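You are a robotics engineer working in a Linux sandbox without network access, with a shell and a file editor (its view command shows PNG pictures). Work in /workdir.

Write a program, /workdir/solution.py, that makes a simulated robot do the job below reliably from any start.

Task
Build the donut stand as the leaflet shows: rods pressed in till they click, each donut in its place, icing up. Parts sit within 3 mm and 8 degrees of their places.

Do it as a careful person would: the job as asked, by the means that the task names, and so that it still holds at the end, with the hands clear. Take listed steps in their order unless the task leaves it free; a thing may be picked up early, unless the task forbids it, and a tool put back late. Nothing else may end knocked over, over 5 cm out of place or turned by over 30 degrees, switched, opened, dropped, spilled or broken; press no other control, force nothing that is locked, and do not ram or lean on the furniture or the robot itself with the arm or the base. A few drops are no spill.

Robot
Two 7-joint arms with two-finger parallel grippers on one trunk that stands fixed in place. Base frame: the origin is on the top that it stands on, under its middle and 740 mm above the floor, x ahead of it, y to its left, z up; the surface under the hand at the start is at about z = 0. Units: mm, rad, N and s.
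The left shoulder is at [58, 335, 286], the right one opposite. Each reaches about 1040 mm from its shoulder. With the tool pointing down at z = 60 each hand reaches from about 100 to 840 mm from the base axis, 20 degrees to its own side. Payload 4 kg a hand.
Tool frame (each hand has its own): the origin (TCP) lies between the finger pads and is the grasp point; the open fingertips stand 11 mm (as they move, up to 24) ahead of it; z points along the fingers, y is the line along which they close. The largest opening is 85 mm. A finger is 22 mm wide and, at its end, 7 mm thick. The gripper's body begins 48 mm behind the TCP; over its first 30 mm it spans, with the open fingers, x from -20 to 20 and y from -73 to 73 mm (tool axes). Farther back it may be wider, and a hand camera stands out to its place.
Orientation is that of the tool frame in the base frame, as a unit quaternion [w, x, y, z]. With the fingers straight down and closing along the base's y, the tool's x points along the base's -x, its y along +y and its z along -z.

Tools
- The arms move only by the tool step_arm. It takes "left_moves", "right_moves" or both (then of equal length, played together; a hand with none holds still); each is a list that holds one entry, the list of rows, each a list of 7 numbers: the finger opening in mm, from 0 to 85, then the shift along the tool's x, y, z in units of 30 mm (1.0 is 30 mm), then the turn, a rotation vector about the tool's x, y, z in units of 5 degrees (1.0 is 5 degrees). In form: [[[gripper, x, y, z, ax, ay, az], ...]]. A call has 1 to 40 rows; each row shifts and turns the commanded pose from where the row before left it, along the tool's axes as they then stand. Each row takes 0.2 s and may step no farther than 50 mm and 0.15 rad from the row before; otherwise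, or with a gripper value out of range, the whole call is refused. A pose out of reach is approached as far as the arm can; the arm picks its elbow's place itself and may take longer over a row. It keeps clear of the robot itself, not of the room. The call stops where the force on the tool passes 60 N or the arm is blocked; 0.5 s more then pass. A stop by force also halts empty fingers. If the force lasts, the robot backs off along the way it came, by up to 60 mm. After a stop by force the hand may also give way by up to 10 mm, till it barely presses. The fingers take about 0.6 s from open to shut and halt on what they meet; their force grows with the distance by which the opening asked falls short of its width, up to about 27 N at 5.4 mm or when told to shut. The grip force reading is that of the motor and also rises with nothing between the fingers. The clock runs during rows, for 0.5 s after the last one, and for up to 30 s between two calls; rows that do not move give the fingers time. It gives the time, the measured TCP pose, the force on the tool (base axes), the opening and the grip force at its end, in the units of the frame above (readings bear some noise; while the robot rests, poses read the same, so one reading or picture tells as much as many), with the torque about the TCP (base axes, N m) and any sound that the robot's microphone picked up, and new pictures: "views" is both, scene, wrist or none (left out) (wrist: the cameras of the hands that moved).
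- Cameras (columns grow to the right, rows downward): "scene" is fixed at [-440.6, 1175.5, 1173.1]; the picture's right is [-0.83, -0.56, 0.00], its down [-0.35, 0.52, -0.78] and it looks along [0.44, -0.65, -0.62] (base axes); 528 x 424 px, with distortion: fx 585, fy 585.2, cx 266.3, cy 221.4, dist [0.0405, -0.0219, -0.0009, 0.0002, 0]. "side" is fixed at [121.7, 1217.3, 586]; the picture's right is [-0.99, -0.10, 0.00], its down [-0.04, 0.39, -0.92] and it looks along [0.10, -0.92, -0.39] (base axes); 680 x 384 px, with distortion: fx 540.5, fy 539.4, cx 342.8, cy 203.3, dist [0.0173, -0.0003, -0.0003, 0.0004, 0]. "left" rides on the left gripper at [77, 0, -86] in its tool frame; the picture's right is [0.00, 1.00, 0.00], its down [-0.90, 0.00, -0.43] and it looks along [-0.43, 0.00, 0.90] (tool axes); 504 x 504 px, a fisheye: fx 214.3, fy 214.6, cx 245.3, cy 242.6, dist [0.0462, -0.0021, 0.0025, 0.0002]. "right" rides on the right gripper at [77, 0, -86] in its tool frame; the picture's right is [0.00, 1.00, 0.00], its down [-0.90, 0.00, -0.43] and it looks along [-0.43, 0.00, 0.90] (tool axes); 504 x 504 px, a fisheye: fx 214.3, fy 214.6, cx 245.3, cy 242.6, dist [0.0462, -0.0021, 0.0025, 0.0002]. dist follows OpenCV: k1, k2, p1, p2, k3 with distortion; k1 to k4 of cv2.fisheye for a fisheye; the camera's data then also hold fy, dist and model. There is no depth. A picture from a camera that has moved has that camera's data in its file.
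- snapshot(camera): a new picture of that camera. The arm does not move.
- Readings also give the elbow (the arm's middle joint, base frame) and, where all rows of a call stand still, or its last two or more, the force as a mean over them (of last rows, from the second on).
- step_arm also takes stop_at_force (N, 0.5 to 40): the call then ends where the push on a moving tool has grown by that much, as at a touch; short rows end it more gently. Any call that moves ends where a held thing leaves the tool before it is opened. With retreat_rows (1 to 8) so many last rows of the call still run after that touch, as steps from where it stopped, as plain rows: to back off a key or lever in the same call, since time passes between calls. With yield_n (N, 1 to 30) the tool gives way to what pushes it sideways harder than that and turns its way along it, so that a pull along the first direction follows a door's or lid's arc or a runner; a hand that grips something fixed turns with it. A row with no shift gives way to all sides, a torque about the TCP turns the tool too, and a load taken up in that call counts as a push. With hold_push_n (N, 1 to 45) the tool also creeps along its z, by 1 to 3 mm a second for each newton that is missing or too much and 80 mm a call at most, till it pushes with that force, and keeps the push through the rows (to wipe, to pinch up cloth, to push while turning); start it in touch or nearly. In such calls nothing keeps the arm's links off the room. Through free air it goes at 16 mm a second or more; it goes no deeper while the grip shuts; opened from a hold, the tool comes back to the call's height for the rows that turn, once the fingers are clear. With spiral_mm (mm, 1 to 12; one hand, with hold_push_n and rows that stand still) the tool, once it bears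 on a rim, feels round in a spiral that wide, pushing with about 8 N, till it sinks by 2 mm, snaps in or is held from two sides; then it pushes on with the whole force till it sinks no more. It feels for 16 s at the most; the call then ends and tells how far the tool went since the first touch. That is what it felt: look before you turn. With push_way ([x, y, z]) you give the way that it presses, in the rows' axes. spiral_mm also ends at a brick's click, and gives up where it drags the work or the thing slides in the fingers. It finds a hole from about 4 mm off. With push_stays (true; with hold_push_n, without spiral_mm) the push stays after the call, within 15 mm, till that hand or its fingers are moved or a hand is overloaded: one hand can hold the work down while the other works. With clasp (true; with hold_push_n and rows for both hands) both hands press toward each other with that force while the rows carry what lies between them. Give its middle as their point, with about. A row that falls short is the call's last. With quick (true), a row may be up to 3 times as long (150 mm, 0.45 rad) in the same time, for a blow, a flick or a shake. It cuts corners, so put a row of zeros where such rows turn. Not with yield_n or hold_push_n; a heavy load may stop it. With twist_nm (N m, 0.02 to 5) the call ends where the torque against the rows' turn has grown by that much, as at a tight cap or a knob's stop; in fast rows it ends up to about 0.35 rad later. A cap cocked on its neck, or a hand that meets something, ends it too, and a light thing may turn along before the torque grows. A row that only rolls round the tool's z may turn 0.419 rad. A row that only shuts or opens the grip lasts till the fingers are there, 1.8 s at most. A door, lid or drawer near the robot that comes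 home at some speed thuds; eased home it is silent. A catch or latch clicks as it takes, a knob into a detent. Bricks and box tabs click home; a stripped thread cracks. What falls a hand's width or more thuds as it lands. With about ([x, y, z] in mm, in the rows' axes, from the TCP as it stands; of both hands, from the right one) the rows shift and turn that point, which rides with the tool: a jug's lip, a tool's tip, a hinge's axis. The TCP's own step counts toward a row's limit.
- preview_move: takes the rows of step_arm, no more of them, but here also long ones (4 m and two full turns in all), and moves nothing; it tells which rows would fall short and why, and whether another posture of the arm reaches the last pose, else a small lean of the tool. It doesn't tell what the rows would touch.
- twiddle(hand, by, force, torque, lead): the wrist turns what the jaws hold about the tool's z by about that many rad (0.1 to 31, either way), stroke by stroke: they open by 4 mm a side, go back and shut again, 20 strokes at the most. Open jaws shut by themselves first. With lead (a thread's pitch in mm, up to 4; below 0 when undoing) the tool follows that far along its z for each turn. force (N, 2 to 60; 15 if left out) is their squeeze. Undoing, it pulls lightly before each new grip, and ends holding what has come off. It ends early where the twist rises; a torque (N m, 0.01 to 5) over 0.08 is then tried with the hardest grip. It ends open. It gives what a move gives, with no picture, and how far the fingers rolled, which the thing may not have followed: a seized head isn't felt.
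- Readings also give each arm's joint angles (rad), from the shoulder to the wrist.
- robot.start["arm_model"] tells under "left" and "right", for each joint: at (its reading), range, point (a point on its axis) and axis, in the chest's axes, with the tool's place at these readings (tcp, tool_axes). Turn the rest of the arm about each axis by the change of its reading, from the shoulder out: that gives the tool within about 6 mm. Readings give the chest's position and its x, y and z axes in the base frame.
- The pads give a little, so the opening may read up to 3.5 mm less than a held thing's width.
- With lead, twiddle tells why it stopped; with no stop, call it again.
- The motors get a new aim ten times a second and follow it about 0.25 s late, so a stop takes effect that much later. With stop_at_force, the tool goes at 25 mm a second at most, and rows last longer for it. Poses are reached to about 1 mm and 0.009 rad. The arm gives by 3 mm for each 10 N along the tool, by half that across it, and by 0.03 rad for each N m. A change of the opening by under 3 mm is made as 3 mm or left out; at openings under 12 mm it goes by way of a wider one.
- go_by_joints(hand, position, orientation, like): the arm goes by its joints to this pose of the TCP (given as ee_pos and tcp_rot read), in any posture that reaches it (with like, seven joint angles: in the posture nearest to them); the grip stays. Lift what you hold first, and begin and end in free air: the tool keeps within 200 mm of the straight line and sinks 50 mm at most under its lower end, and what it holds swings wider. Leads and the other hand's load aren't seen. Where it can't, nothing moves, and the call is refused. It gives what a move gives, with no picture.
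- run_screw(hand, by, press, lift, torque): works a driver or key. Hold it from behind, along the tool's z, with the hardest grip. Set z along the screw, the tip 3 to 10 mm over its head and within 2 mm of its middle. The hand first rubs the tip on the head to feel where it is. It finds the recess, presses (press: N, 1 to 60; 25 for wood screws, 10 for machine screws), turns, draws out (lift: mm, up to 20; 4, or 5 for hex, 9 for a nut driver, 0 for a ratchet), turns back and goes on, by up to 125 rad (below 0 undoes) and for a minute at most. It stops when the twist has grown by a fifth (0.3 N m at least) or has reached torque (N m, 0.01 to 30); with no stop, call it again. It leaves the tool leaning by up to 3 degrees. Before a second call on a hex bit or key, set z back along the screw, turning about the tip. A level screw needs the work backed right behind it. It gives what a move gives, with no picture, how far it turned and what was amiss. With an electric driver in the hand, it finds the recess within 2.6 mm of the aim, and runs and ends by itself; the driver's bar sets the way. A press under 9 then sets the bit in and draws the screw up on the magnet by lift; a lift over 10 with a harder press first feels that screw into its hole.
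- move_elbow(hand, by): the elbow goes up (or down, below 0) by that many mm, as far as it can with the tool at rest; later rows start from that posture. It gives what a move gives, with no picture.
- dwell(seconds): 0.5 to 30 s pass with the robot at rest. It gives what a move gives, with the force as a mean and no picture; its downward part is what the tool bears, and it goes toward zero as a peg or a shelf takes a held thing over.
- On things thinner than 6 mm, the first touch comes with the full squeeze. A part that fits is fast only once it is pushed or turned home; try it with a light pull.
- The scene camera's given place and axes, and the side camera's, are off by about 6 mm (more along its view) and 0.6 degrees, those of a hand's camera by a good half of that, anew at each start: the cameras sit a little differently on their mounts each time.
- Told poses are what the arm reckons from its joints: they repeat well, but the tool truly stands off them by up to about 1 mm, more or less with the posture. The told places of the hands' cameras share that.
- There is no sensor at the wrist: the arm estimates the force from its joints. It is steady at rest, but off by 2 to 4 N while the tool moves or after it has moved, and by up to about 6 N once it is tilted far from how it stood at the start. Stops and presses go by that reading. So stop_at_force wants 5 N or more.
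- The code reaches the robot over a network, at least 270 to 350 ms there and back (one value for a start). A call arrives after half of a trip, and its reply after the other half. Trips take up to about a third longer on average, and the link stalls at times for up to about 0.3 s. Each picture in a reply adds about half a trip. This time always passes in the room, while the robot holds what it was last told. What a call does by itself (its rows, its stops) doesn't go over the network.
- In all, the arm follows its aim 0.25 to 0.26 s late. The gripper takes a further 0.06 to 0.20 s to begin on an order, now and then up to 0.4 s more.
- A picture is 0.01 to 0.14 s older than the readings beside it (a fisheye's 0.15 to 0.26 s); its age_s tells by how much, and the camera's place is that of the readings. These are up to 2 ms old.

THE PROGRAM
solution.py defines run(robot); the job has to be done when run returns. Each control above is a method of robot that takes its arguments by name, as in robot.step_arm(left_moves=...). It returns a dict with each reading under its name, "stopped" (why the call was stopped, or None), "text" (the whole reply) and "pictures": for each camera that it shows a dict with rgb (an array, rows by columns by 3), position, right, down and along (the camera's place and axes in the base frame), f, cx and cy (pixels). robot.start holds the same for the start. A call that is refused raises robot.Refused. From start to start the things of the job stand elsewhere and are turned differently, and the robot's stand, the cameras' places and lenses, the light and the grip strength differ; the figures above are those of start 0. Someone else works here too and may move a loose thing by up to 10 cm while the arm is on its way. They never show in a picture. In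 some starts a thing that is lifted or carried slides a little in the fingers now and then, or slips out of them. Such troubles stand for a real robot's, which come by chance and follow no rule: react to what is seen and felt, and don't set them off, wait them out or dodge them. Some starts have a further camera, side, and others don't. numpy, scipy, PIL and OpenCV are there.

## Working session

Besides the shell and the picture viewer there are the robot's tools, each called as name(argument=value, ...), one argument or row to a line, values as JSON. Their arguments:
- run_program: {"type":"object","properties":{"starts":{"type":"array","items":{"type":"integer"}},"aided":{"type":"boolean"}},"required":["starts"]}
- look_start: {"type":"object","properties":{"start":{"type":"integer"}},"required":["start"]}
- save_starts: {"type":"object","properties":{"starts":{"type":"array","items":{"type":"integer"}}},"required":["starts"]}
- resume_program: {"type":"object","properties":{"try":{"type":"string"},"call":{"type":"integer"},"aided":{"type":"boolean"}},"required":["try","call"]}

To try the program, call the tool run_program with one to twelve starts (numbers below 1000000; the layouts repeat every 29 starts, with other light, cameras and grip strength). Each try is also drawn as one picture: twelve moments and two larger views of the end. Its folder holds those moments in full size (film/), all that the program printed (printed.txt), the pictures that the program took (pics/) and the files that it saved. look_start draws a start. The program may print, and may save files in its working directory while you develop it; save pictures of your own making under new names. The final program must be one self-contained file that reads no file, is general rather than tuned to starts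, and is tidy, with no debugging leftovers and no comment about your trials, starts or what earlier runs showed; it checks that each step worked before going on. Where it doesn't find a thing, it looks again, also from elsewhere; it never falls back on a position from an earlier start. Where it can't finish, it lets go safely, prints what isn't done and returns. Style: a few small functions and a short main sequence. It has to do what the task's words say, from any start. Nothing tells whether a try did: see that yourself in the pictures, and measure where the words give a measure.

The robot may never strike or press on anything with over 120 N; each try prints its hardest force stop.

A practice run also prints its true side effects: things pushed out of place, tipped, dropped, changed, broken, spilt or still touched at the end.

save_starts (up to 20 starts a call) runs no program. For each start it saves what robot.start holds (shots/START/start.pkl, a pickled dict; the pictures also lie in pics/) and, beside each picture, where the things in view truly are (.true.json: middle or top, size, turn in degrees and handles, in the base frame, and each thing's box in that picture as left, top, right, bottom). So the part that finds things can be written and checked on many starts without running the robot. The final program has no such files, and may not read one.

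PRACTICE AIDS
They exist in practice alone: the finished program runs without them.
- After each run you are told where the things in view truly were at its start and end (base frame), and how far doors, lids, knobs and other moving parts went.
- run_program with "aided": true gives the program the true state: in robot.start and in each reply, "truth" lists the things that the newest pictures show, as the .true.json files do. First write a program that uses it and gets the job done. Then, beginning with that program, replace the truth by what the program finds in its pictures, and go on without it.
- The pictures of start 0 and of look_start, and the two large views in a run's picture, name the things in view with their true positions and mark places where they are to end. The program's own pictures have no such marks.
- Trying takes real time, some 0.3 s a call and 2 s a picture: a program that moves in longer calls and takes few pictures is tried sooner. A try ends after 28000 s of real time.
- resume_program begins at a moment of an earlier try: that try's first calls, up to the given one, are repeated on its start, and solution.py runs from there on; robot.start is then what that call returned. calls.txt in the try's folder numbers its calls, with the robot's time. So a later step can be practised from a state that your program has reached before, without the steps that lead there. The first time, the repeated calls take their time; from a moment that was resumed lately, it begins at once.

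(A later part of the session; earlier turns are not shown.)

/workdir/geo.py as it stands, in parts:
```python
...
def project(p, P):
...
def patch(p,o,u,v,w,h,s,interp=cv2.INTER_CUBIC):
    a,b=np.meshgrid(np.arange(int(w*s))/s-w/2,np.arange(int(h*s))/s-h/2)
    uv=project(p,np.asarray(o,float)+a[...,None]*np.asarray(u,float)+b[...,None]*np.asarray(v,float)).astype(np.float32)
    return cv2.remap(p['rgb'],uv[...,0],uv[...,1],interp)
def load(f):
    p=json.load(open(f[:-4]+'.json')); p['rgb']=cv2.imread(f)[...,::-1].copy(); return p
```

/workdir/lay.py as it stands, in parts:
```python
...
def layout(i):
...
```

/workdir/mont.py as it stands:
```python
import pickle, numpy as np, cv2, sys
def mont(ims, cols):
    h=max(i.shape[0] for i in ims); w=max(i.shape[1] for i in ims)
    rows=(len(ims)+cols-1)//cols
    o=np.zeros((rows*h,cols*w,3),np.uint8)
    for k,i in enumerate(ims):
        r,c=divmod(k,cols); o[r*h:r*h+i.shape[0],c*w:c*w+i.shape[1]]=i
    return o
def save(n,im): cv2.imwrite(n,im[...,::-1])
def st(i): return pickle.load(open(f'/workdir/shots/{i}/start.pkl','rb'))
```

View /workdir/v/a.png

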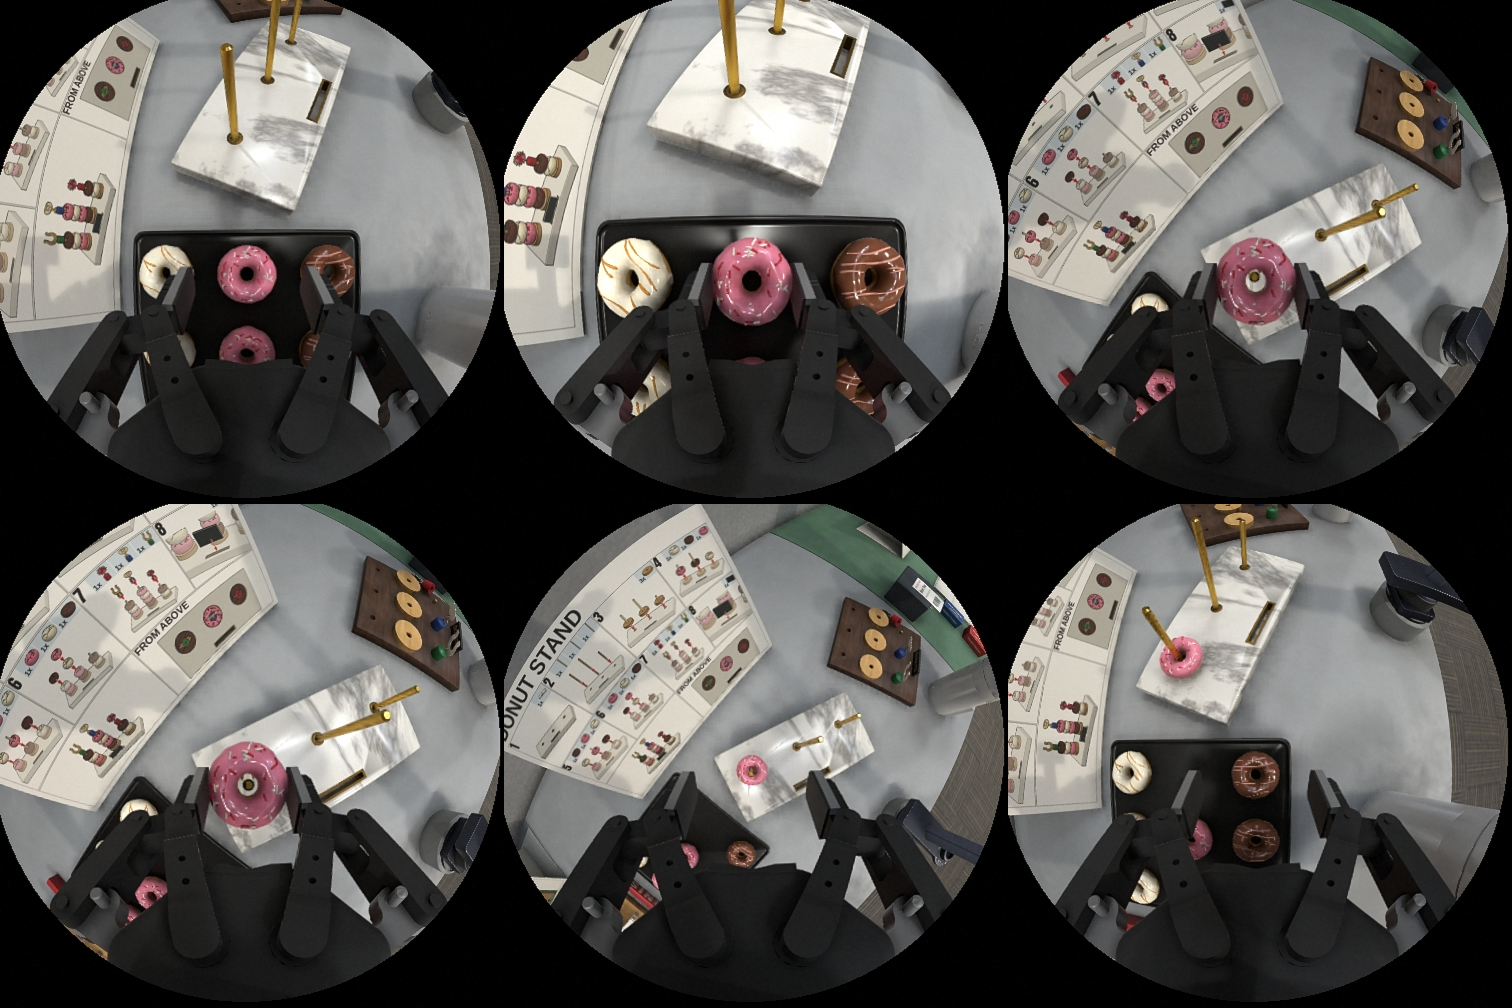

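View /workdir/v/b.png

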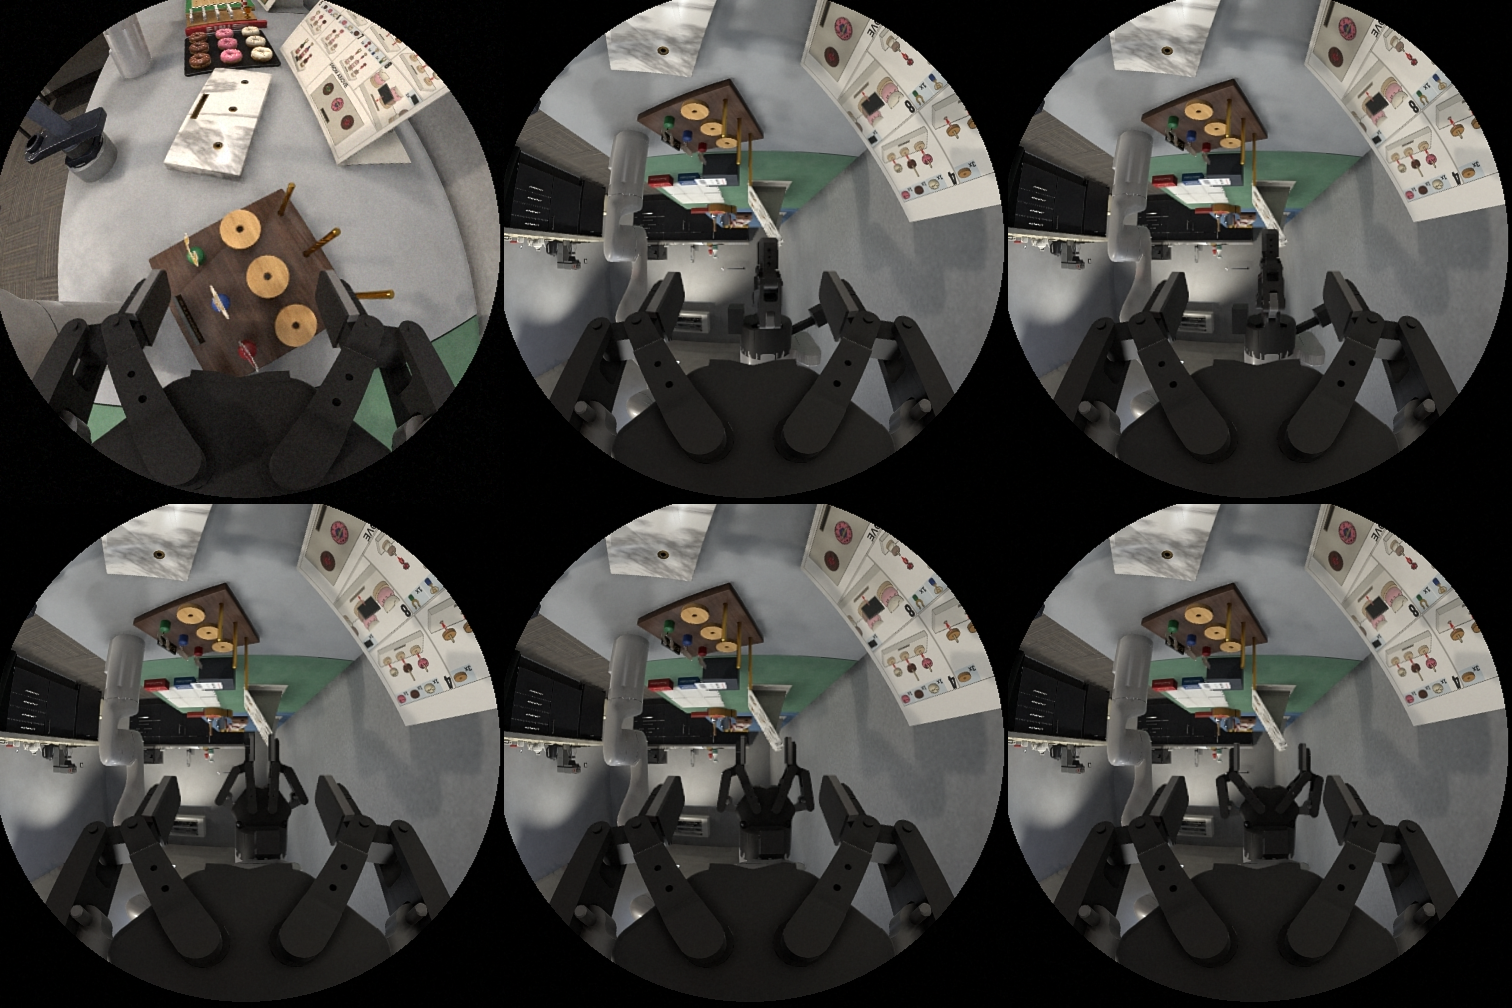

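```bash
cd /workdir && python3 -c "
import pickle,numpy as np
s=pickle.load(open('shots/0/start.pkl','rb'))
m=s['arm_model']['right']
print({k:(v if k!='joints' else None) for k,v in m.items()} if isinstance(m,dict) else m)
for j in m['joints']: print(j)
"; cat runs/008_start0/printed.txt | cut -c1-330 | sed -n 1,12p
```

```text
{'at': [0.09879, 0.33214, -0.55432, 1.38527, 0.17558, 1.47096, 2.49617], 'range': [[-3.05433, 3.05433], [-2.19911, 2.19911], [-3.05433, 3.05433], [0.03491, 2.53073], [-3.05433, 3.05433], [-2.04204, 2.04204], [-3.05433, 3.05433]], 'point': [[60.0, -330.0, -128.3], [60.5, -335.3, 0.0], [129.4, -334.9, 198.9], [194.0, -323.1, 398.9], [356.0, -193.2, 379.5], [440.1, -129.7, 369.2], [440.5, -129.7, 201.7]], 'axis': [[0.0, 0.0, 1.0], [-0.0986, 0.9951, 0.0], [-0.3245, -0.0322, -0.9453], [-0.579, 0.797, 0.1717], [-0.795, -0.5987, 0.0981], [-0.6017, 0.7987, -0.0022], [-0.0026, 0.0008, 1.0]], 'slides': [False, False, False, False, False, False, False], 'tcp': [440.8, -129.8, 59.7], 'tool_axes': [[-1.0, -0.0001, -0.0026], [-0.0001, 1.0, -0.0008], [0.0026, -0.0008, -1.0]]}
jump    r t137 p[329.4 119.5 280.1] e[-0.3  0.3  0.1] a[-0.1  0.1 -0.2] F[-0.5 -1.7 -0.4] w40.8 g0.1 
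   like [ 1.03  0.54  0.    1.22 -0.    1.38  0.14] [1.014, 0.539, -0.026, 1.216, 0.014, 1.388, 0.127]
go      r t138 p[329.6 119.1 179.7] e[-0.1 -0.1 -0.3] a[-0.1  0.1 -0.2] F[-0.6 -2.5  1.8] w0.0 g17.9 
touch   r t140 p[330.1 120.1 160.2] e[ 0.4  0.9 10.2] a[ 0.   0.  -0.2] F[-0.3 -0.7  2.6] w0.0 g17.9 stopped in row 6 (right hand): the force on the tool changed by as much as was asked; the commanded pose now lies on the row's line, as far along as the tool got
push10  r t142 p[330.7 120.8 159.8] e[ 0.6  0.7 -0.4] a[ 0.3 -0.2 -0.3] F[-0.4 -2.7  9.8] w0.0 g16.9 left_mean force: [0.08, 0.12, 0.93] | right_mean force: [-0.07, -1.58, 8.05]
push15  r t144 p[330.6 120.2 159. ] e[-0.1 -0.6 -0.8] a[ 0.3 -0.3 -0.3] F[ 0.6 -1.7 12.2] w0.0 g17.1 left_mean force: [0.09, 0.11, 0.91] | right_mean force: [0.0, -2.24, 13.63] | heard: snap
go      r t146 p[329.3 119.1 250.8] e[-1.3 -1.1 -8.2] a[ 0.   0.  -0.3] F[-0.2 -1.4  0.5] w0.0 g18.2 
jump    r t152 p[ 291.7 -287.2  300.3] e[ 0.1 -0.1  0.3] a[0.1 0.1 0.2] F[0.  0.3 1.2] w0.0 g18.1 
   like [-0.52 -0.19  0.    2.19 -0.54  1.28  1.94] [-0.452, -0.188, 0.063, 2.19, -0.529, 1.281, 1.927]
go      r t155 p[ 291.6 -287.5  135.5] e[-0.  -0.4 24.4] a[-0.2  0.1  0. ] F[-1.3 -0.9  1.3] w67.6 g0.1 right hand out of reach, approached as far as the arm can: row 5 (row 5: joint 4 at its end (1 is at the shoulder); short by 25.0 mm and 0.0 rad)
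down    r t157 p[ 291.7 -287.4  133.2] e[ 0.1 -0.3 92.1] a[-0.2  0.1  0. ] F[-1.2  0.5  1.4] w67.6 g0.1 right hand out of reach, approached as far as the arm can: row 1 (row 1: joint 4 at its end (1 is at the shoulder); short by 14.0 mm and 0.0 rad)
shut    r t159 p[ 291.7 -287.4  133.1] e[ 0.1 -0.3 92. ] a[-0.2  0.1  0. ] F[-1.2  0.6  1.3] w0.0 g21.8 left_mean force: [0.06, 0.07, 0.99] | right_mean force: [-1.21, 0.58, 1.36]Traceback (most recent call last):
  File "<string>", line 6, in <module>
    for j in m['joints']: print(j)
             ~^^^^^^^^^^
KeyError: 'joints'
```

```bash
cd /workdir && python3 -c "
from mont import *
d='runs/006_start0/pics/'
ims=[cv2.resize(cv2.imread(d+n+'_left.png')[200:380,170:350,::-1],None,fx=3,fy=3,interpolation=cv2.INTER_CUBIC) for n in ['060','065','070']]
ims=[np.clip(255*(i/255.)**.6,0,255).astype(np.uint8) for i in ims]
d='runs/008_start0/pics/'
import glob
ims+=[cv2.resize(cv2.imread(d+n+'_left.png')[150:420,110:380,::-1],None,fx=2,fy=2,interpolation=cv2.INTER_CUBIC) for n in ['163','181','199']]
save('v/a.png',mont(ims,3))
"
```

```text
(no output)
```

View /workdir/v/a.png

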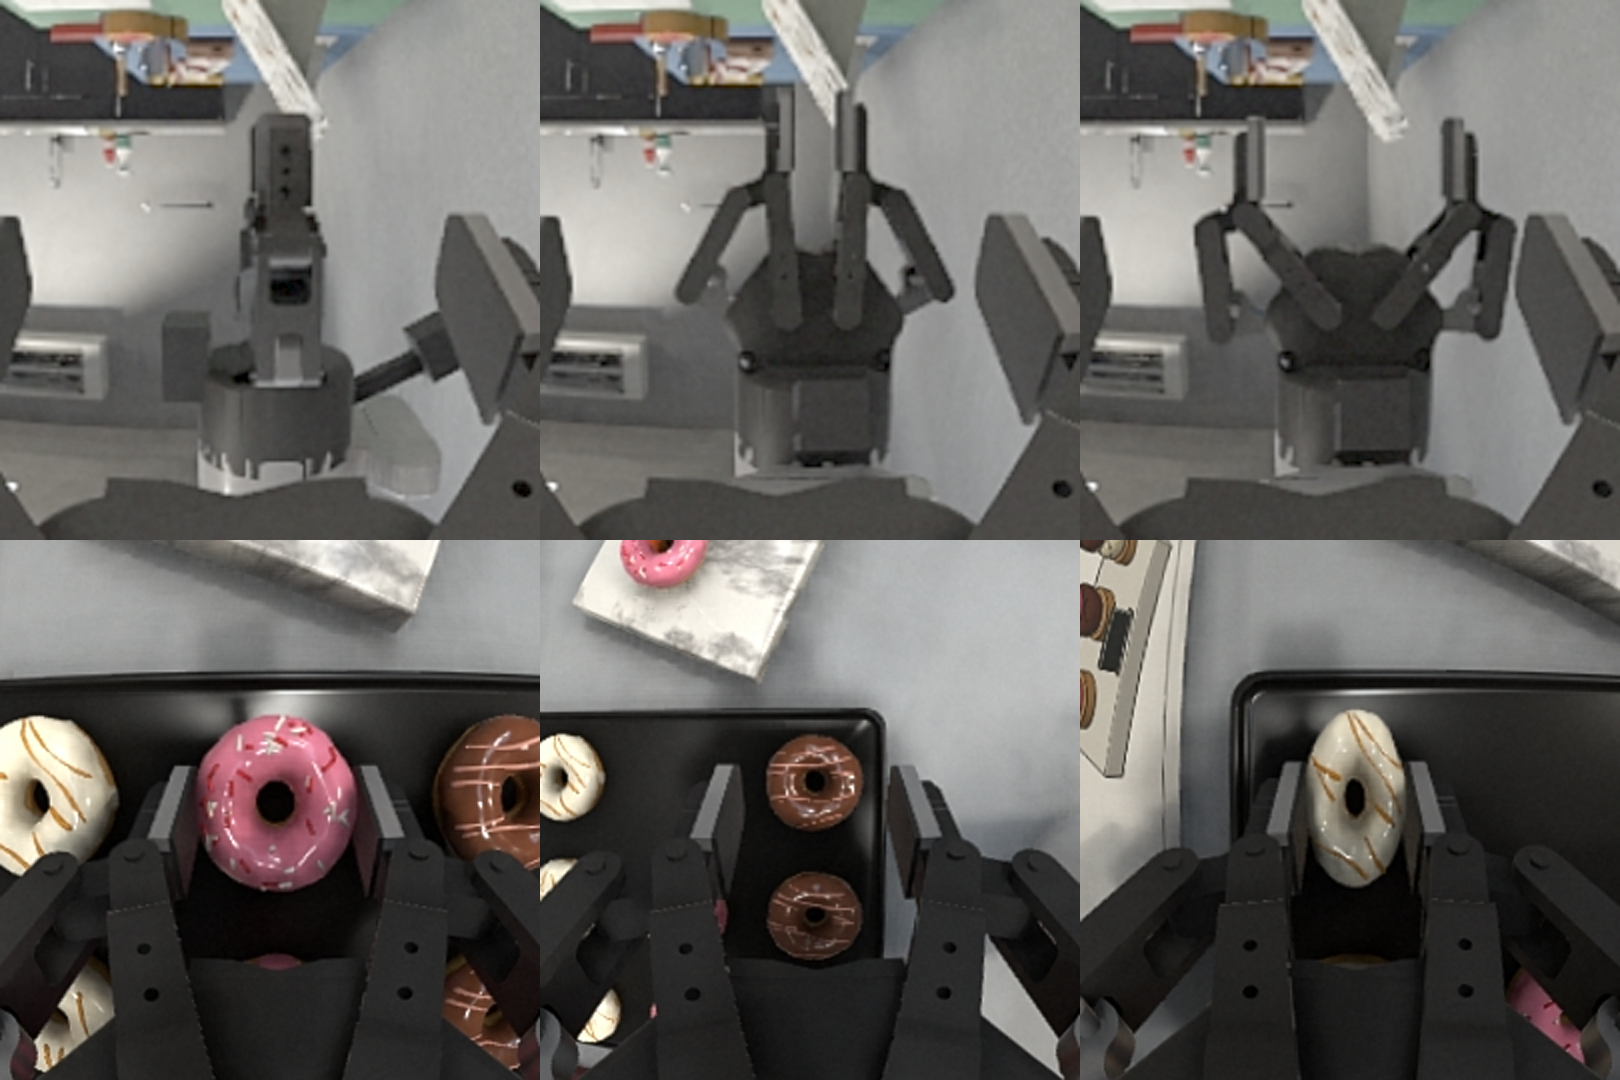

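```bash
cd /workdir && ls runs/004_start0/pics | grep png | tr '\n' ' '; python3 -c "
from mont import *
from geo import *
import glob
ims=[]
for f in ['runs/008_start0/pics/163_left.png','runs/008_start0/pics/158_left.png','runs/008_start0/pics/181_left.png','runs/008_start0/pics/199_left.png']:
    p=load(f); print(p['position'],p['along'])
    # vertical plane patches are not unique; use horizontal patches at z=10
    im=patch(p,[320,255,10],[0,-1,0],[-1,0,0],150,280,2.5)
    ims.append(np.clip(255*(im/255.)**.6,0,255).astype(np.uint8))
save('v/a.png',mont(ims,4))
for i in (1,3,9,20):
    s=st(i); ims.append(0)
s=[st(i)['pictures']['side'] for i in (0,8,12,23)]
o=[]
for p,c in zip(s,[(320,335),(311,388),(318,393),(281,376)]):
    u=project(p,[*c,10]).astype(int); o.append(cv2.resize(p['rgb'][u[1]-50:u[1]+60,u[0]-110:u[0]+110],None,fx=3.5,fy=3.5,interpolation=cv2.INTER_CUBIC))
save('v/b.png',np.clip(255*(mont(o,2)/255.)**.6,0,255).astype(np.uint8))
"
```

```text
000_left.png 000_right.png 000_scene.png 000_side.png 005_right.png 009_right.png 012_right.png 018_right.png 023_right.png 026_right.png 030_right.png 033_right.png 037_right.png 040_right.png 043_right.png 045_right.png 048_right.png 051_left.png 055_left.png 058_left.png 062_left.png [320.0, 240.7, 143.6] [-0.0012, -0.0812, -0.9967]
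[319.8, 240.8, 213.2] [-0.001, -0.0805, -0.9967]
[241.2, 239.7, 256.3] [-0.0027, -0.0741, -0.9973]
[399.4, 241.4, 144.3] [-0.0003, -0.081, -0.9967]
```

View /workdir/v/b.png

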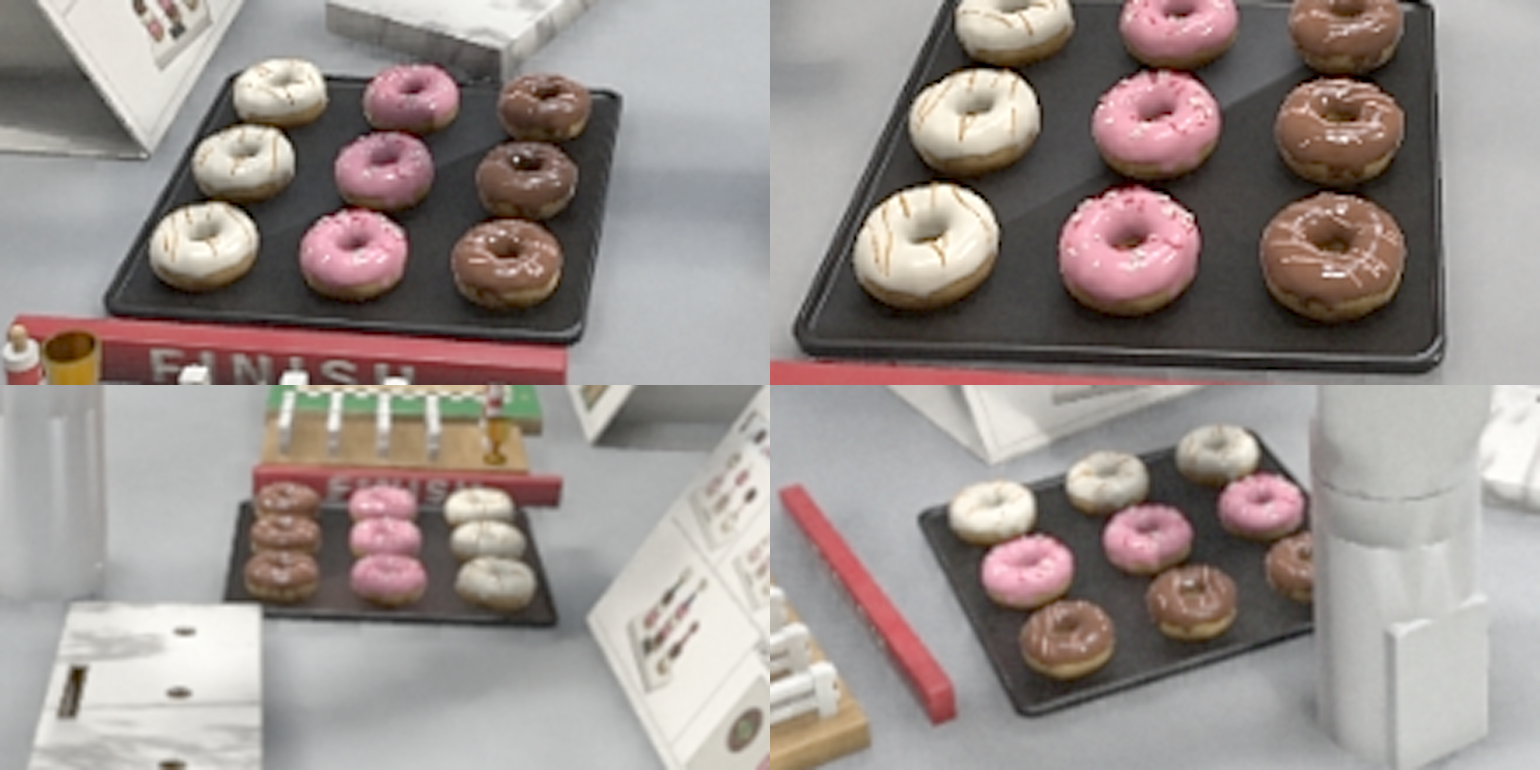

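```bash
mkdir -p /workdir/src && cd /workdir
cat > src/p1_model.py <<'E'
"""Builds the donut stand: rods, discs, donuts, finials and sign, in the leaflet's order."""
import itertools
from dataclasses import dataclass

import cv2
import numpy as np
from scipy.ndimage import map_coordinates
from scipy.optimize import least_squares
from scipy.spatial.transform import Rotation as Rot

# ---------------------------------------------------------------- the kit (mm, degrees)

UP = np.array([0.0, 0.0, 1.0])
BASE_TOP, RACK_TOP, TRAY_TOP = 24.0, 20.0, 5.0
BUSHES = {'left': (-95, 15), 'middle': (0, 15), 'right': (95, 15)}
SLOT = (0, -52)

# name: kind, width, height, place in the rack
KIT = {
    'short rod': ('rod', 8, 100, (-70, 64, 4)),
    'medium rod': ('rod', 8, 126, (0, 64, 4)),
    'long rod': ('rod', 8, 152, (70, 64, 4)),
    'horseshoe': ('finial', 23, 65, (-70, -70, RACK_TOP)),
    'trophy': ('finial', 23, 65, (0, -70, RACK_TOP)),
    'rose': ('finial', 23, 65, (70, -70, RACK_TOP)),
    'sign': ('sign', 72, 37, (0, -120, 4)),
    'disc': ('disc', 56, 11, None),
    'chocolate': ('donut', 54, 26, None),
    'strawberry': ('donut', 54, 26, None),
    'vanilla': ('donut', 54, 26, None),
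}
STEPS = [
    ('medium rod', 'left'), ('long rod', 'middle'), ('short rod', 'right'),
    ('disc', 'left'), ('disc', 'middle'), ('disc', 'right'),
    ('strawberry', 'left'), ('chocolate', 'middle'), ('vanilla', 'right'),
    ('vanilla', 'left'), ('strawberry', 'middle'), ('chocolate', 'right'),
    ('chocolate', 'left'), ('vanilla', 'middle'), ('strawberry', 'middle'),
    ('rose', 'right'), ('horseshoe', 'left'), ('trophy', 'middle'),
    ('sign', 'slot'),
]


class Trouble(Exception):
    """A step did not go as it should."""


@dataclass(eq=False)
class Part:
    """A part of the kit; foot is the middle of its underside."""
    name: str
    foot: np.ndarray
    yaw: float = 0.0

    def __post_init__(self):
        self.kind, self.width, self.height, _ = KIT[self.name]

    def blocks(self):
        """Upright rounded boxes round it: x, y, yaw, half length, half width, radius, top."""
        x, y, z = self.foot
        if self.kind == 'sign':
            return [(x, y, self.yaw, 36, 3, 0, z + self.height)]
        if self.kind == 'finial':
            return [(x, y, 0, 0, 0, 11.5, z + 22), (x, y, self.yaw, 21, 7, 0, z + self.height)]
        if self.kind == 'donut':
            return [(x, y, 0, 0, 0, 27, z + 19), (x, y, 0, 0, 0, 21, z + self.height)]
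        return [(x, y, 0, 0, 0, self.width / 2, z + self.height)]


def spin(yaw):
    return Rot.from_euler('z', yaw, degrees=True)


def at(frame, points):
    """Points given in a frame (x, y, yaw) on the table, in the robot's base frame."""
    return spin(frame[2]).apply(np.array(points, float)) + [frame[0], frame[1], 0]


def unit(v):
    return v / np.linalg.norm(v, axis=-1, keepdims=True)


def apart(a, b):
    return float(np.hypot(a[0] - b[0], a[1] - b[1]))


E
cat > src/p2_arm.py <<'E'
# ---------------------------------------------------------------- arms

SIGN = {'left': 1, 'right': -1}
UPPER_ARM, FOREARM, WRIST_TO_TCP = 421.0, 314.0, 309.5


def attitude(yaw, pitch=0.0):
    """Fingers down, the camera facing along yaw; a pitch below 0 brings the camera on top."""
    return Rot.from_euler('ZY', [yaw, -pitch], degrees=True) * Rot.from_quat([0, 1, 0, 0])


def posture(side, point, turn):
    """Elbow-up joint angles for a tool pose, and how far they stay from their ends (rad)."""
    s = SIGN[side]
    wrist = point - WRIST_TO_TCP * turn.apply(UP) - [60, 330 * s, 286]
    span, bearing = np.linalg.norm(wrist), np.arctan2(wrist[1], wrist[0])
    bend = (span ** 2 - UPPER_ARM ** 2 - FOREARM ** 2) / (2 * UPPER_ARM * FOREARM)
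    elbow = np.arccos(np.clip(bend, -1, 1))
    lift = np.arccos(wrist[2] / span) - np.arcsin(min(1, FOREARM * np.sin(elbow) / span))
    m = (Rot.from_euler('ZY', [bearing, lift + elbow]).inv() * turn * spin(180)).as_matrix()
    roll, flex, twist = np.arctan2(m[1, 2], m[0, 2]), np.arccos(m[2, 2]), np.arctan2(m[2, 1], -m[2, 0])
    room = min((span - 247) / 80, (728 - span) / 60, 2.0 - flex, flex - 0.3, 2.2 - abs(roll),
               2.75 - abs(twist), 2.0 - abs(bearing), (np.hypot(*wrist[:2]) - 150) / 100)
    return [-s * bearing, lift, 0.0, elbow, s * roll, flex, s * twist], room


def fingertip(opening):
    """How far the fingertips stand ahead of the TCP."""
    return np.interp(opening, [0, 25, 55, 72, 85], [24, 23.5, 20, 15.5, 11])


def hull(opening):
    """Points on the hand's surface, in the tool frame."""
    def box(x0, x1, y0, y1, z0, z1):
        ticks = [np.linspace(a, b, int((b - a) / 7) + 2) for a, b in ((x0, x1), (y0, y1), (z0, z1))]
        grid = np.stack(np.meshgrid(*ticks), -1).reshape(-1, 3)
        return grid[((grid == grid.min(0)) | (grid == grid.max(0))).any(1)]

    half, tip = opening / 2, fingertip(opening)
    finger = [box(-11, 11, half, half + 9, tip - 37, tip), box(-19, 19, half + 4, half + 14, tip - 50, tip - 38)]
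    for share in np.linspace(0, 1, 8):
        y, z = (1 - share) * (half + 30) + share * 66, (1 - share) * (tip - 40) - share * 68
        finger.append(box(-14, 14, y - 14, y, z - 3, z))
    finger = np.vstack(finger)
    ring = np.radians(np.arange(0, 360, 12))
    wrist = [np.stack([r * np.cos(ring), r * np.sin(ring), z + 0 * ring], 1)
             for z in range(-100, -330, -10) for r in [38 if z > -150 else 48]]
    return np.vstack([finger, finger * [1, -1, 1], *wrist, box(-20, 20, -36, 36, -78, -48),
                      box(-32, 32, -42, 42, -100, -78), box(-56, -30, -22, 22, -120, -80),
                      box(66, 97, -14, 14, -112, -80), box(38, 70, -10, 10, -122, -102),
                      box(35, 85, -45, 45, -165, -135)])


def clearance(points, blocks):
    """The least distance of the points from the blocks."""
    blocks = np.array(blocks, float)
    blocks = blocks[np.hypot(*(blocks[:, :2] - points[0, :2]).T) - blocks[:, 3:6].sum(1) < 330]
    x, y, yaw, length, width, radius, top = blocks.T[..., None]
    dx, dy, c, s = points[:, 0] - x, points[:, 1] - y, np.cos(np.radians(yaw)), np.sin(np.radians(yaw))
    beside = np.hypot(np.maximum(abs(dx * c + dy * s) - length, 0), np.maximum(abs(dy * c - dx * s) - width, 0))
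    return np.maximum(beside - radius, points[:, 2] - top).min(initial=100)


E
cat > plan_test.py <<'E'
exec(open('src/p1_model.py').read()); exec(open('src/p2_arm.py').read())
from lay import layout
import sys,time
PITCH={'rod':(0,-10,10,-20,20),'disc':(-38,-30,-46),'donut':(-38,-30,-46),'finial':(0,-12,12,-24,24,-36),'sign':(15,25,35,-38,-46)}
OPEN={'rod':26,'disc':68,'donut':66,'finial':38,'sign':85}
def grasp(part,pitch):
    a=np.radians(abs(pitch)); tip=fingertip(part.width)
    if part.kind=='rod':
        v=attitude(0,pitch).apply([-0.6*pitch,0,-43]); return np.array([0,0,part.height])-v
    low={'disc':2.0,'donut':5.5,'finial':3,'sign':24}[part.kind]
    return np.array([-pitch/7,0,low+tip*np.cos(a)+11*np.sin(a)])
def rate(side,foot,off,yaw,pitch,H,blocks,top):
    R=attitude(yaw,pitch); p=foot+spin(yaw).apply(off)
    room=min(posture(side,np.array([p[0],p[1],z]),R)[1] for z in (p[2],(p[2]+top)/2,top))
    if room<0: return None
    P=p+R.apply(H)
    gap=min(clearance(P,blocks),((435+0.6*P[:,2]-P[:,0])*.85)[P[:,2]<275].min())
    if gap<2: return None
    return 1/(gap+1)*6+0.15/(room+0.1),gap,room
for i in (map(int,sys.argv[1:]) if sys.argv[1:] else range(29)):
    L=layout(i); base=L['base']; rack=(*np.mean(L['discs'],0)[:2],list(L['fin'].values())[0][2])
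    parts=[Part(n,at(rack,k[3]),rack[2]) for n,k in KIT.items() if k[3]]+[Part('disc',np.array([*d[:2],20.])) for d in L['discs']]+[Part(d[0],np.array([*d[1:],5.])) for d in L['donuts']]
    ymax=max(d[2] for d in L['donuts']); ymin=at(rack,[[104,87,0],[104,-140,0]])[:,1].min()
    fixed=[(0,0,0,0,0,75,2000),(60,330,0,0,0,70,400),(60,-330,0,0,0,70,400),(300,ymax+295,0,500,200,0,100),(300,ymin-230,0,500,200,0,70)]
    placed=[]; level={k:24. for k in BUSHES}; rodtop={}; out=[]; t0=time.time()
    for name,where in STEPS:
        best=None; kind=KIT[name][0]; H=hull(OPEN[kind]); Hp=hull(min(85,KIT[name][1]+10))
        xy=BUSHES.get(where,SLOT); z={'rod':8,'sign':6}.get(kind) or level[where]
        goal=at(base,[*xy,z]); top=310 if kind=='rod' else 260
        cands=[p for p in parts if p.name==name]
        for side in SIGN:
          for pitch in PITCH[kind]:
            off=grasp(cands[0],pitch)
            others=lambda q:fixed+[b for p in parts+placed if p is not q for b in p.blocks()]
            ys={'finial':[0,180],'sign':[90,270]}.get(kind)
            Y=ys or range(0,360,20)
            gl=goal+UP*(12 if name=='disc' and where=='middle' else 0)
            pl={y:rate(side,gl,off,base[2]+y,pitch,Hp,others(None),top) for y in Y}
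            pl={y:v for y,v in pl.items() if v}
            if not pl: continue
            for part in cands:
                B=others(part)
                for y in Y:
                    a=rate(side,part.foot,off,part.yaw+y,pitch,H,B,top)
                    if not a: continue
                    for y2,b in pl.items():
                        flip=0
                        if kind=='finial' and y2!=y: continue
                        if kind=='sign' and y2!=y: flip=5
                        c=a[0]+b[0]+flip+0.25*PITCH[kind].index(pitch)
                        if best is None or c<best[0]: best=(c,side,pitch,part,y,y2,a,b,flip)
        if best is None: out.append(f'{name}:NONE!!!!'); part=cands[0]
        else:
            c,side,pitch,part,y,y2,a,b,flip=best
            out.append(f"{name[:4]}:{side[0]}{pitch}"+('FLIP' if flip else '')+(f"({a[1]:.0f},{a[2]:.2f};{b[1]:.0f},{b[2]:.2f})" if min(a[1],b[1])<5 or min(a[2],b[2])<.12 else ''))
        parts.remove(part); part.foot=goal; part.yaw=base[2]; placed.append(part)
        if kind in('disc','donut'): level[where]+=part.height
    print(i,' '.join(out),round(time.time()-t0),flush=True)
E
(python3 plan_test.py $(seq 0 2 28) > v/pa.txt 2>&1 &  python3 plan_test.py $(seq 1 2 28) > v/pb.txt 2>&1; wait); sort -n v/pa.txt v/pb.txt
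```

```text
0 medi:l-10 long:r0 shor:l0 disc:l-30(10,0.55;7,0.10) disc:l-30 disc:l-38 stra:r-30 choc:r-38 vani:r-30 vani:r-38 stra:r-38 choc:r-30 choc:r-38 vani:r-38 stra:r-38 rose:l-12(16,0.20;4,0.30) hors:l0(22,0.54;4,0.42) trop:l0(19,0.21;4,0.55) sign:r35FLIP 4
1 medi:r10 long:r0 shor:r0 disc:l-38 disc:l-38(7,0.34;4,0.36) disc:r-30(27,0.08;7,0.13) stra:l-30(8,0.00;7,0.33) chocolate:NONE!!!! vani:r-30 vanilla:NONE!!!! stra:r-30(11,0.45;7,0.05) choc:r-30 chocolate:NONE!!!! vani:r-30 stra:r-30 rose:r12(27,0.28;4,0.63) hors:r12(16,0.04;4,0.50) trop:r12(19,0.16;4,0.68) sign:r35FLIP 3
2 medi:r0 long:r0 shor:l0 disc:NONE!!!! disc:l-30(10,0.50;7,0.09) disc:l-38 stra:r-38 choc:r-30 vani:r-38 vani:r-38 stra:r-38 choc:r-38 choc:r-30 vani:r-38 stra:r-38 rose:l-12(16,0.55;4,0.15) hors:l0(22,0.58;4,0.33) trop:l0(19,0.40;4,0.50) sign:l25FLIP 4
3 medi:r-10 long:r0 shor:r10 disc:NONE!!!! disc:NONE!!!! disc:NONE!!!! stra:l-38 choc:l-38 vani:l-30 vani:l-38 stra:l-38 choc:l-30 choc:l-30(21,0.10;11,0.58) vani:l-38 stra:l-38(52,0.11;11,0.72) rose:r0(22,0.21;4,0.23) hors:r12(16,0.25;4,0.33) trop:r12(19,0.39;4,0.53) sign:NONE!!!! 3
4 medi:r-10 long:r-10 shor:r0(26,0.42;40,0.09) disc:NONE!!!! disc:NONE!!!! disc:r-30(20,0.44;7,0.00) stra:l-46(9,0.36;2,0.10) choc:l-38 vani:l-38 vani:l-46(16,0.40;2,0.13) stra:l-38 choc:l-38 choc:l-46(6,0.64;2,0.16) vani:l-38 stra:l-38 rose:r0(22,0.56;4,0.28) hors:r0(22,0.35;4,0.33) trop:r0(19,0.44;4,0.45) sign:r25 2
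5 medi:r-10 long:r10 shor:r20 disc:NONE!!!! disc:NONE!!!! disc:NONE!!!! strawberry:NONE!!!! choc:l-38 vani:l-38 vani:l-30(17,0.25;4,0.01) stra:l-38 choc:l-38(10,0.10;11,0.54) choc:r-30(34,0.10;11,0.01) vani:l-38 stra:l-38 rose:r24(13,0.31;4,0.31) hors:r0(22,0.02;4,0.23) trop:r0(19,0.14;4,0.06) sign:r25 2
6 medi:r0 long:r0 shor:l0 disc:NONE!!!! disc:l-30(15,0.55;7,0.11) disc:l-38(28,0.56;12,0.12) stra:r-30 choc:r-30 vani:r-30(12,0.54;7,0.02) vani:r-38 stra:r-38 choc:r-30(27,0.35;11,0.09) choc:r-38 vani:r-38 stra:r-38 rose:l-12(16,0.52;4,0.21) hors:l0(22,0.59;4,0.36) trop:l0(19,0.39;4,0.51) sign:NONE!!!! 4
7 medi:r-10 long:r0 shor:r0 disc:l-38 disc:l-30 disc:NONE!!!! stra:r-30(11,0.57;7,0.08) choc:r-38 vani:r-38 vani:r-30 stra:r-38 choc:r-38 choc:r-30 vani:r-38 stra:r-38 rose:l-12(16,0.58;4,0.36) hors:l0(22,0.58;4,0.31) trop:l0(19,0.43;4,0.50) sign:l15 4
8 medi:l-10 long:r0 shor:l0 disc:NONE!!!! disc:l-30 disc:l-38 stra:r-38 choc:r-30 vani:r-38 vani:r-38 stra:r-38 choc:r-30 choc:r-38 vani:r-38 stra:r-30 rose:l-12(16,0.47;4,0.24) hors:l0(22,0.50;4,0.38) trop:l0(19,0.50;4,0.53) sign:r25FLIP 4
9 medi:r0 long:r0 shor:l-10 disc:l-38 disc:l-30 disc:l-38 stra:r-30 choc:r-30 vani:l-30(9,0.10;7,0.31) vani:r-38 stra:r-38(36,0.37;11,0.10) choc:r-30(13,0.40;11,0.06) choc:r-38 vani:r-30 stra:r-38 rose:r-12(27,0.08;4,0.08) hors:l0(22,0.43;4,0.58) trop:l-12(19,0.54;4,0.70) sign:r25FLIP 5
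10 medi:r0 long:r0 shor:l0 disc:NONE!!!! disc:l-30 disc:l-38 stra:r-30 choc:r-38 vani:r-30 vani:r-38 stra:r-38 choc:r-38 choc:r-38 vani:r-38 stra:r-38 rose:l-12(16,0.14;4,0.18) hors:l0(22,0.53;4,0.35) trop:l0(19,0.16;4,0.53) sign:NONE!!!! 4
11 medi:r10 long:r0 shor:l-10 disc:l-38(17,0.65;9,0.11) disc:l-30 disc:l-38(6,0.47;15,0.09) strawberry:NONE!!!! choc:r-30 vani:r-38 vani:r-30(17,0.53;7,0.06) stra:r-38(15,0.51;11,0.11) choc:r-38 choc:r-30 vani:r-38 stra:r-38 rose:l-12(7,0.18;4,0.42) hors:l0(22,0.52;4,0.51) trop:l-12(19,0.47;4,0.64) sign:r35FLIP 4
12 medi:r0 long:r0 shor:l-10 disc:NONE!!!! disc:NONE!!!! disc:l-38(15,0.62;15,0.03) stra:r-38 choc:r-30 vani:r-30 vani:r-38 stra:r-38 choc:r-30 choc:r-38 vani:r-38 stra:r-38 rose:l0(6,0.38;4,0.35) hors:l12(16,0.42;4,0.50) trop:l0(19,0.56;4,0.46) sign:NONE!!!! 4
13 medi:r-10 long:r0 shor:l-10 disc:l-30 disc:l-30 disc:l-38 stra:r-30(11,0.58;7,0.08) choc:r-30 vani:r-38(10,0.55;7,0.12) vani:r-38(29,0.55;11,0.05) stra:r-38 choc:r-38 choc:r-30 vani:r-38 stra:r-38 rose:r24(13,0.28;4,0.60) hors:l0(22,0.43;4,0.43) trop:l-12(19,0.54;4,0.36) sign:NONE!!!! 5
14 medi:l-10 long:r0 shor:r0 disc:l-38 disc:l-30(12,0.56;7,0.11) disc:NONE!!!! stra:r-30(11,0.58;7,0.05) choc:r-30 vani:r-38 vani:r-30 stra:r-38 choc:r-38 choc:r-30 vani:r-38 stra:r-38 rose:l-12(16,0.56;4,0.14) hors:l0(22,0.57;4,0.10) trop:l0(19,0.43;4,0.24) sign:r25FLIP 4
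15 medi:r-10 long:r0 shor:r0 disc:r-30(16,0.42;7,0.02) disc:r-30(15,0.26;7,0.02) disc:r-30(21,0.13;7,0.08) stra:l-38 choc:l-38 vani:l-38 vani:l-38 stra:l-38 choc:l-38(14,0.12;9,0.28) choc:r-30 vani:l-30 stra:r-30 rose:r0(22,0.27;4,0.32) hors:r12(16,0.31;4,0.40) trop:r0(19,0.15;4,0.48) sign:NONE!!!! 3
16 medi:l-10 long:r0 shor:r0 disc:l-38 disc:l-30 disc:NONE!!!! stra:r-30 choc:r-30 vani:r-30(17,0.49;7,0.07) vani:r-38 stra:r-38 choc:r-30 choc:r-38 vani:r-38 stra:r-38 rose:l-12(16,0.34;4,0.28) hors:l0(22,0.57;4,0.24) trop:l0(19,0.34;4,0.39) sign:r25FLIP 4
17 medi:r0 long:r0 shor:r0 disc:l-30 disc:l-38(15,0.17;3,0.06) disc:NONE!!!! stra:r-30(11,0.59;7,0.10) choc:r-38 vani:r-38 vani:r-30 stra:r-38 choc:r-38 choc:r-30 vani:r-38 stra:r-38 rose:l-24(5,0.42;4,0.44) hors:l0(22,0.43;4,0.47) trop:l-12(19,0.58;4,0.59) sign:r35FLIP 4
18 medi:r0 long:r0 shor:l-10 disc:r-30(15,0.04;7,0.43) disc:l-30 disc:l-38 stra:r-30 choc:r-30 vani:r-30(10,0.57;7,0.06) vani:r-38 stra:r-38 choc:r-30 choc:r-38 vani:r-38 stra:r-38 rose:l-12(16,0.38;4,0.16) hors:l0(22,0.56;4,0.34) trop:l0(19,0.35;4,0.51) sign:NONE!!!! 4
19 medi:r0 long:r0 shor:r0 disc:l-38(17,0.51;12,0.12) disc:l-30 disc:l-30(3,0.10;7,0.06) strawberry:NONE!!!! choc:r-30 vani:r-38 vani:r-30(25,0.45;7,0.05) stra:r-38 choc:r-38 choc:r-30 vani:r-38 stra:r-38 rose:r12(27,0.03;4,0.49) hors:l0(22,0.46;4,0.48) trop:l-12(19,0.53;4,0.41) sign:r25FLIP 4
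20 medi:r-10 long:r0 shor:r-10 disc:l-38 disc:l-46 disc:l-46(3,0.12;18,0.45) stra:r-30 choc:r-30 vani:l-30 vani:r-38 stra:r-38(29,0.59;11,0.09) choc:r-30 choc:r-38 vani:r-38 stra:r-30 rose:r12(27,0.23;4,0.30) hors:l-12(27,0.12;4,0.29) trop:r-12(19,0.09;4,0.43) sign:NONE!!!! 5
21 medi:r0 long:r0 shor:l-10 disc:l-30(19,0.63;7,0.01) disc:l-30 disc:l-38 stra:r-38 choc:r-38 vani:r-30 vani:r-38 stra:r-38 choc:r-30 choc:r-38 vani:r-38 stra:r-38 rose:l0(20,0.12;4,0.51) hors:l0(22,0.54;4,0.39) trop:l0(19,0.49;4,0.55) sign:l15(17,0.41;9,0.03) 5
22 medi:r0 long:r0 shor:l0 disc:NONE!!!! disc:l-30 disc:l-38 stra:r-38 choc:r-30 vani:r-38 vani:r-38 stra:r-38 choc:r-38 choc:r-30 vani:r-38 stra:r-38 rose:l0(8,0.39;4,0.45) hors:l0(22,0.47;4,0.35) trop:l0(19,0.57;4,0.51) sign:l25 5
23 medi:r10 long:r0 shor:r0 disc:r-30(13,0.06;7,0.16) disc:NONE!!!! disc:NONE!!!! stra:r-30 choc:r-38 vani:r-38 vani:r-38 stra:r-38 choc:r-38 choc:r-30 vani:r-38 stra:r-38 rose:l0(22,0.20;4,0.26) hors:l12(16,0.37;4,0.33) trop:l0(19,0.51;4,0.46) sign:l25 4
24 medi:l-10 long:r0 shor:l0 disc:l-30(20,0.35;7,0.09) disc:l-30(14,0.48;7,0.04) disc:l-38(26,0.61;9,0.06) stra:r-30 choc:r-30 vani:r-30(15,0.51;7,0.07) vani:r-38 stra:r-38 choc:r-30 choc:r-30 vani:r-38 stra:r-38 rose:l-12(16,0.47;4,0.30) hors:l0(22,0.50;4,0.42) trop:l0(19,0.51;4,0.52) sign:r25FLIP 4
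25 medi:l-10 long:r0 shor:l-10 disc:l-38 disc:l-30 disc:l-30(26,0.61;7,0.06) stra:r-30 choc:r-38 vani:r-38 vani:r-38 stra:r-38 choc:r-38 choc:r-30 vani:r-38 stra:r-38 rose:l-12(16,0.53;4,0.04) hors:l0(22,0.55;4,0.02) trop:l0(19,0.44;4,0.11) sign:NONE!!!! 5
26 medi:r0 long:r0 shor:r0 disc:l-38 disc:l-30 disc:NONE!!!! stra:r-30 choc:r-30 vani:r-38 vani:r-38 stra:r-38 choc:r-38 choc:r-30 vani:r-38 stra:r-38 rose:l12(16,0.20;4,0.46) hors:l0(22,0.26;4,0.53) trop:l0(19,0.19;4,0.51) sign:r25FLIP(71,0.32;27,0.10) 4
27 medi:r0 long:r0 shor:l0 disc:NONE!!!! disc:l-30 disc:l-38 stra:r-38 choc:r-38 vani:r-38 vani:r-38 stra:r-38 choc:r-38 choc:r-30 vani:r-38 stra:r-38 rose:l-12(16,0.54;4,0.21) hors:l0(22,0.56;4,0.36) trop:l0(19,0.43;4,0.53) sign:l25FLIP 5
28 medi:l-10 long:r0 shor:r0(24,0.09;40,0.47) disc:l-38 disc:l-30 disc:NONE!!!! stra:r-30 choc:r-38 vani:r-38 vani:r-38(10,0.61;11,0.10) stra:r-38 choc:r-38 choc:r-30 vani:r-38 stra:r-38 rose:r24(13,0.07;4,0.17) hors:l12(16,0.26;4,0.08) trop:l0(19,0.44;4,0.06) sign:l25FLIP 4
```

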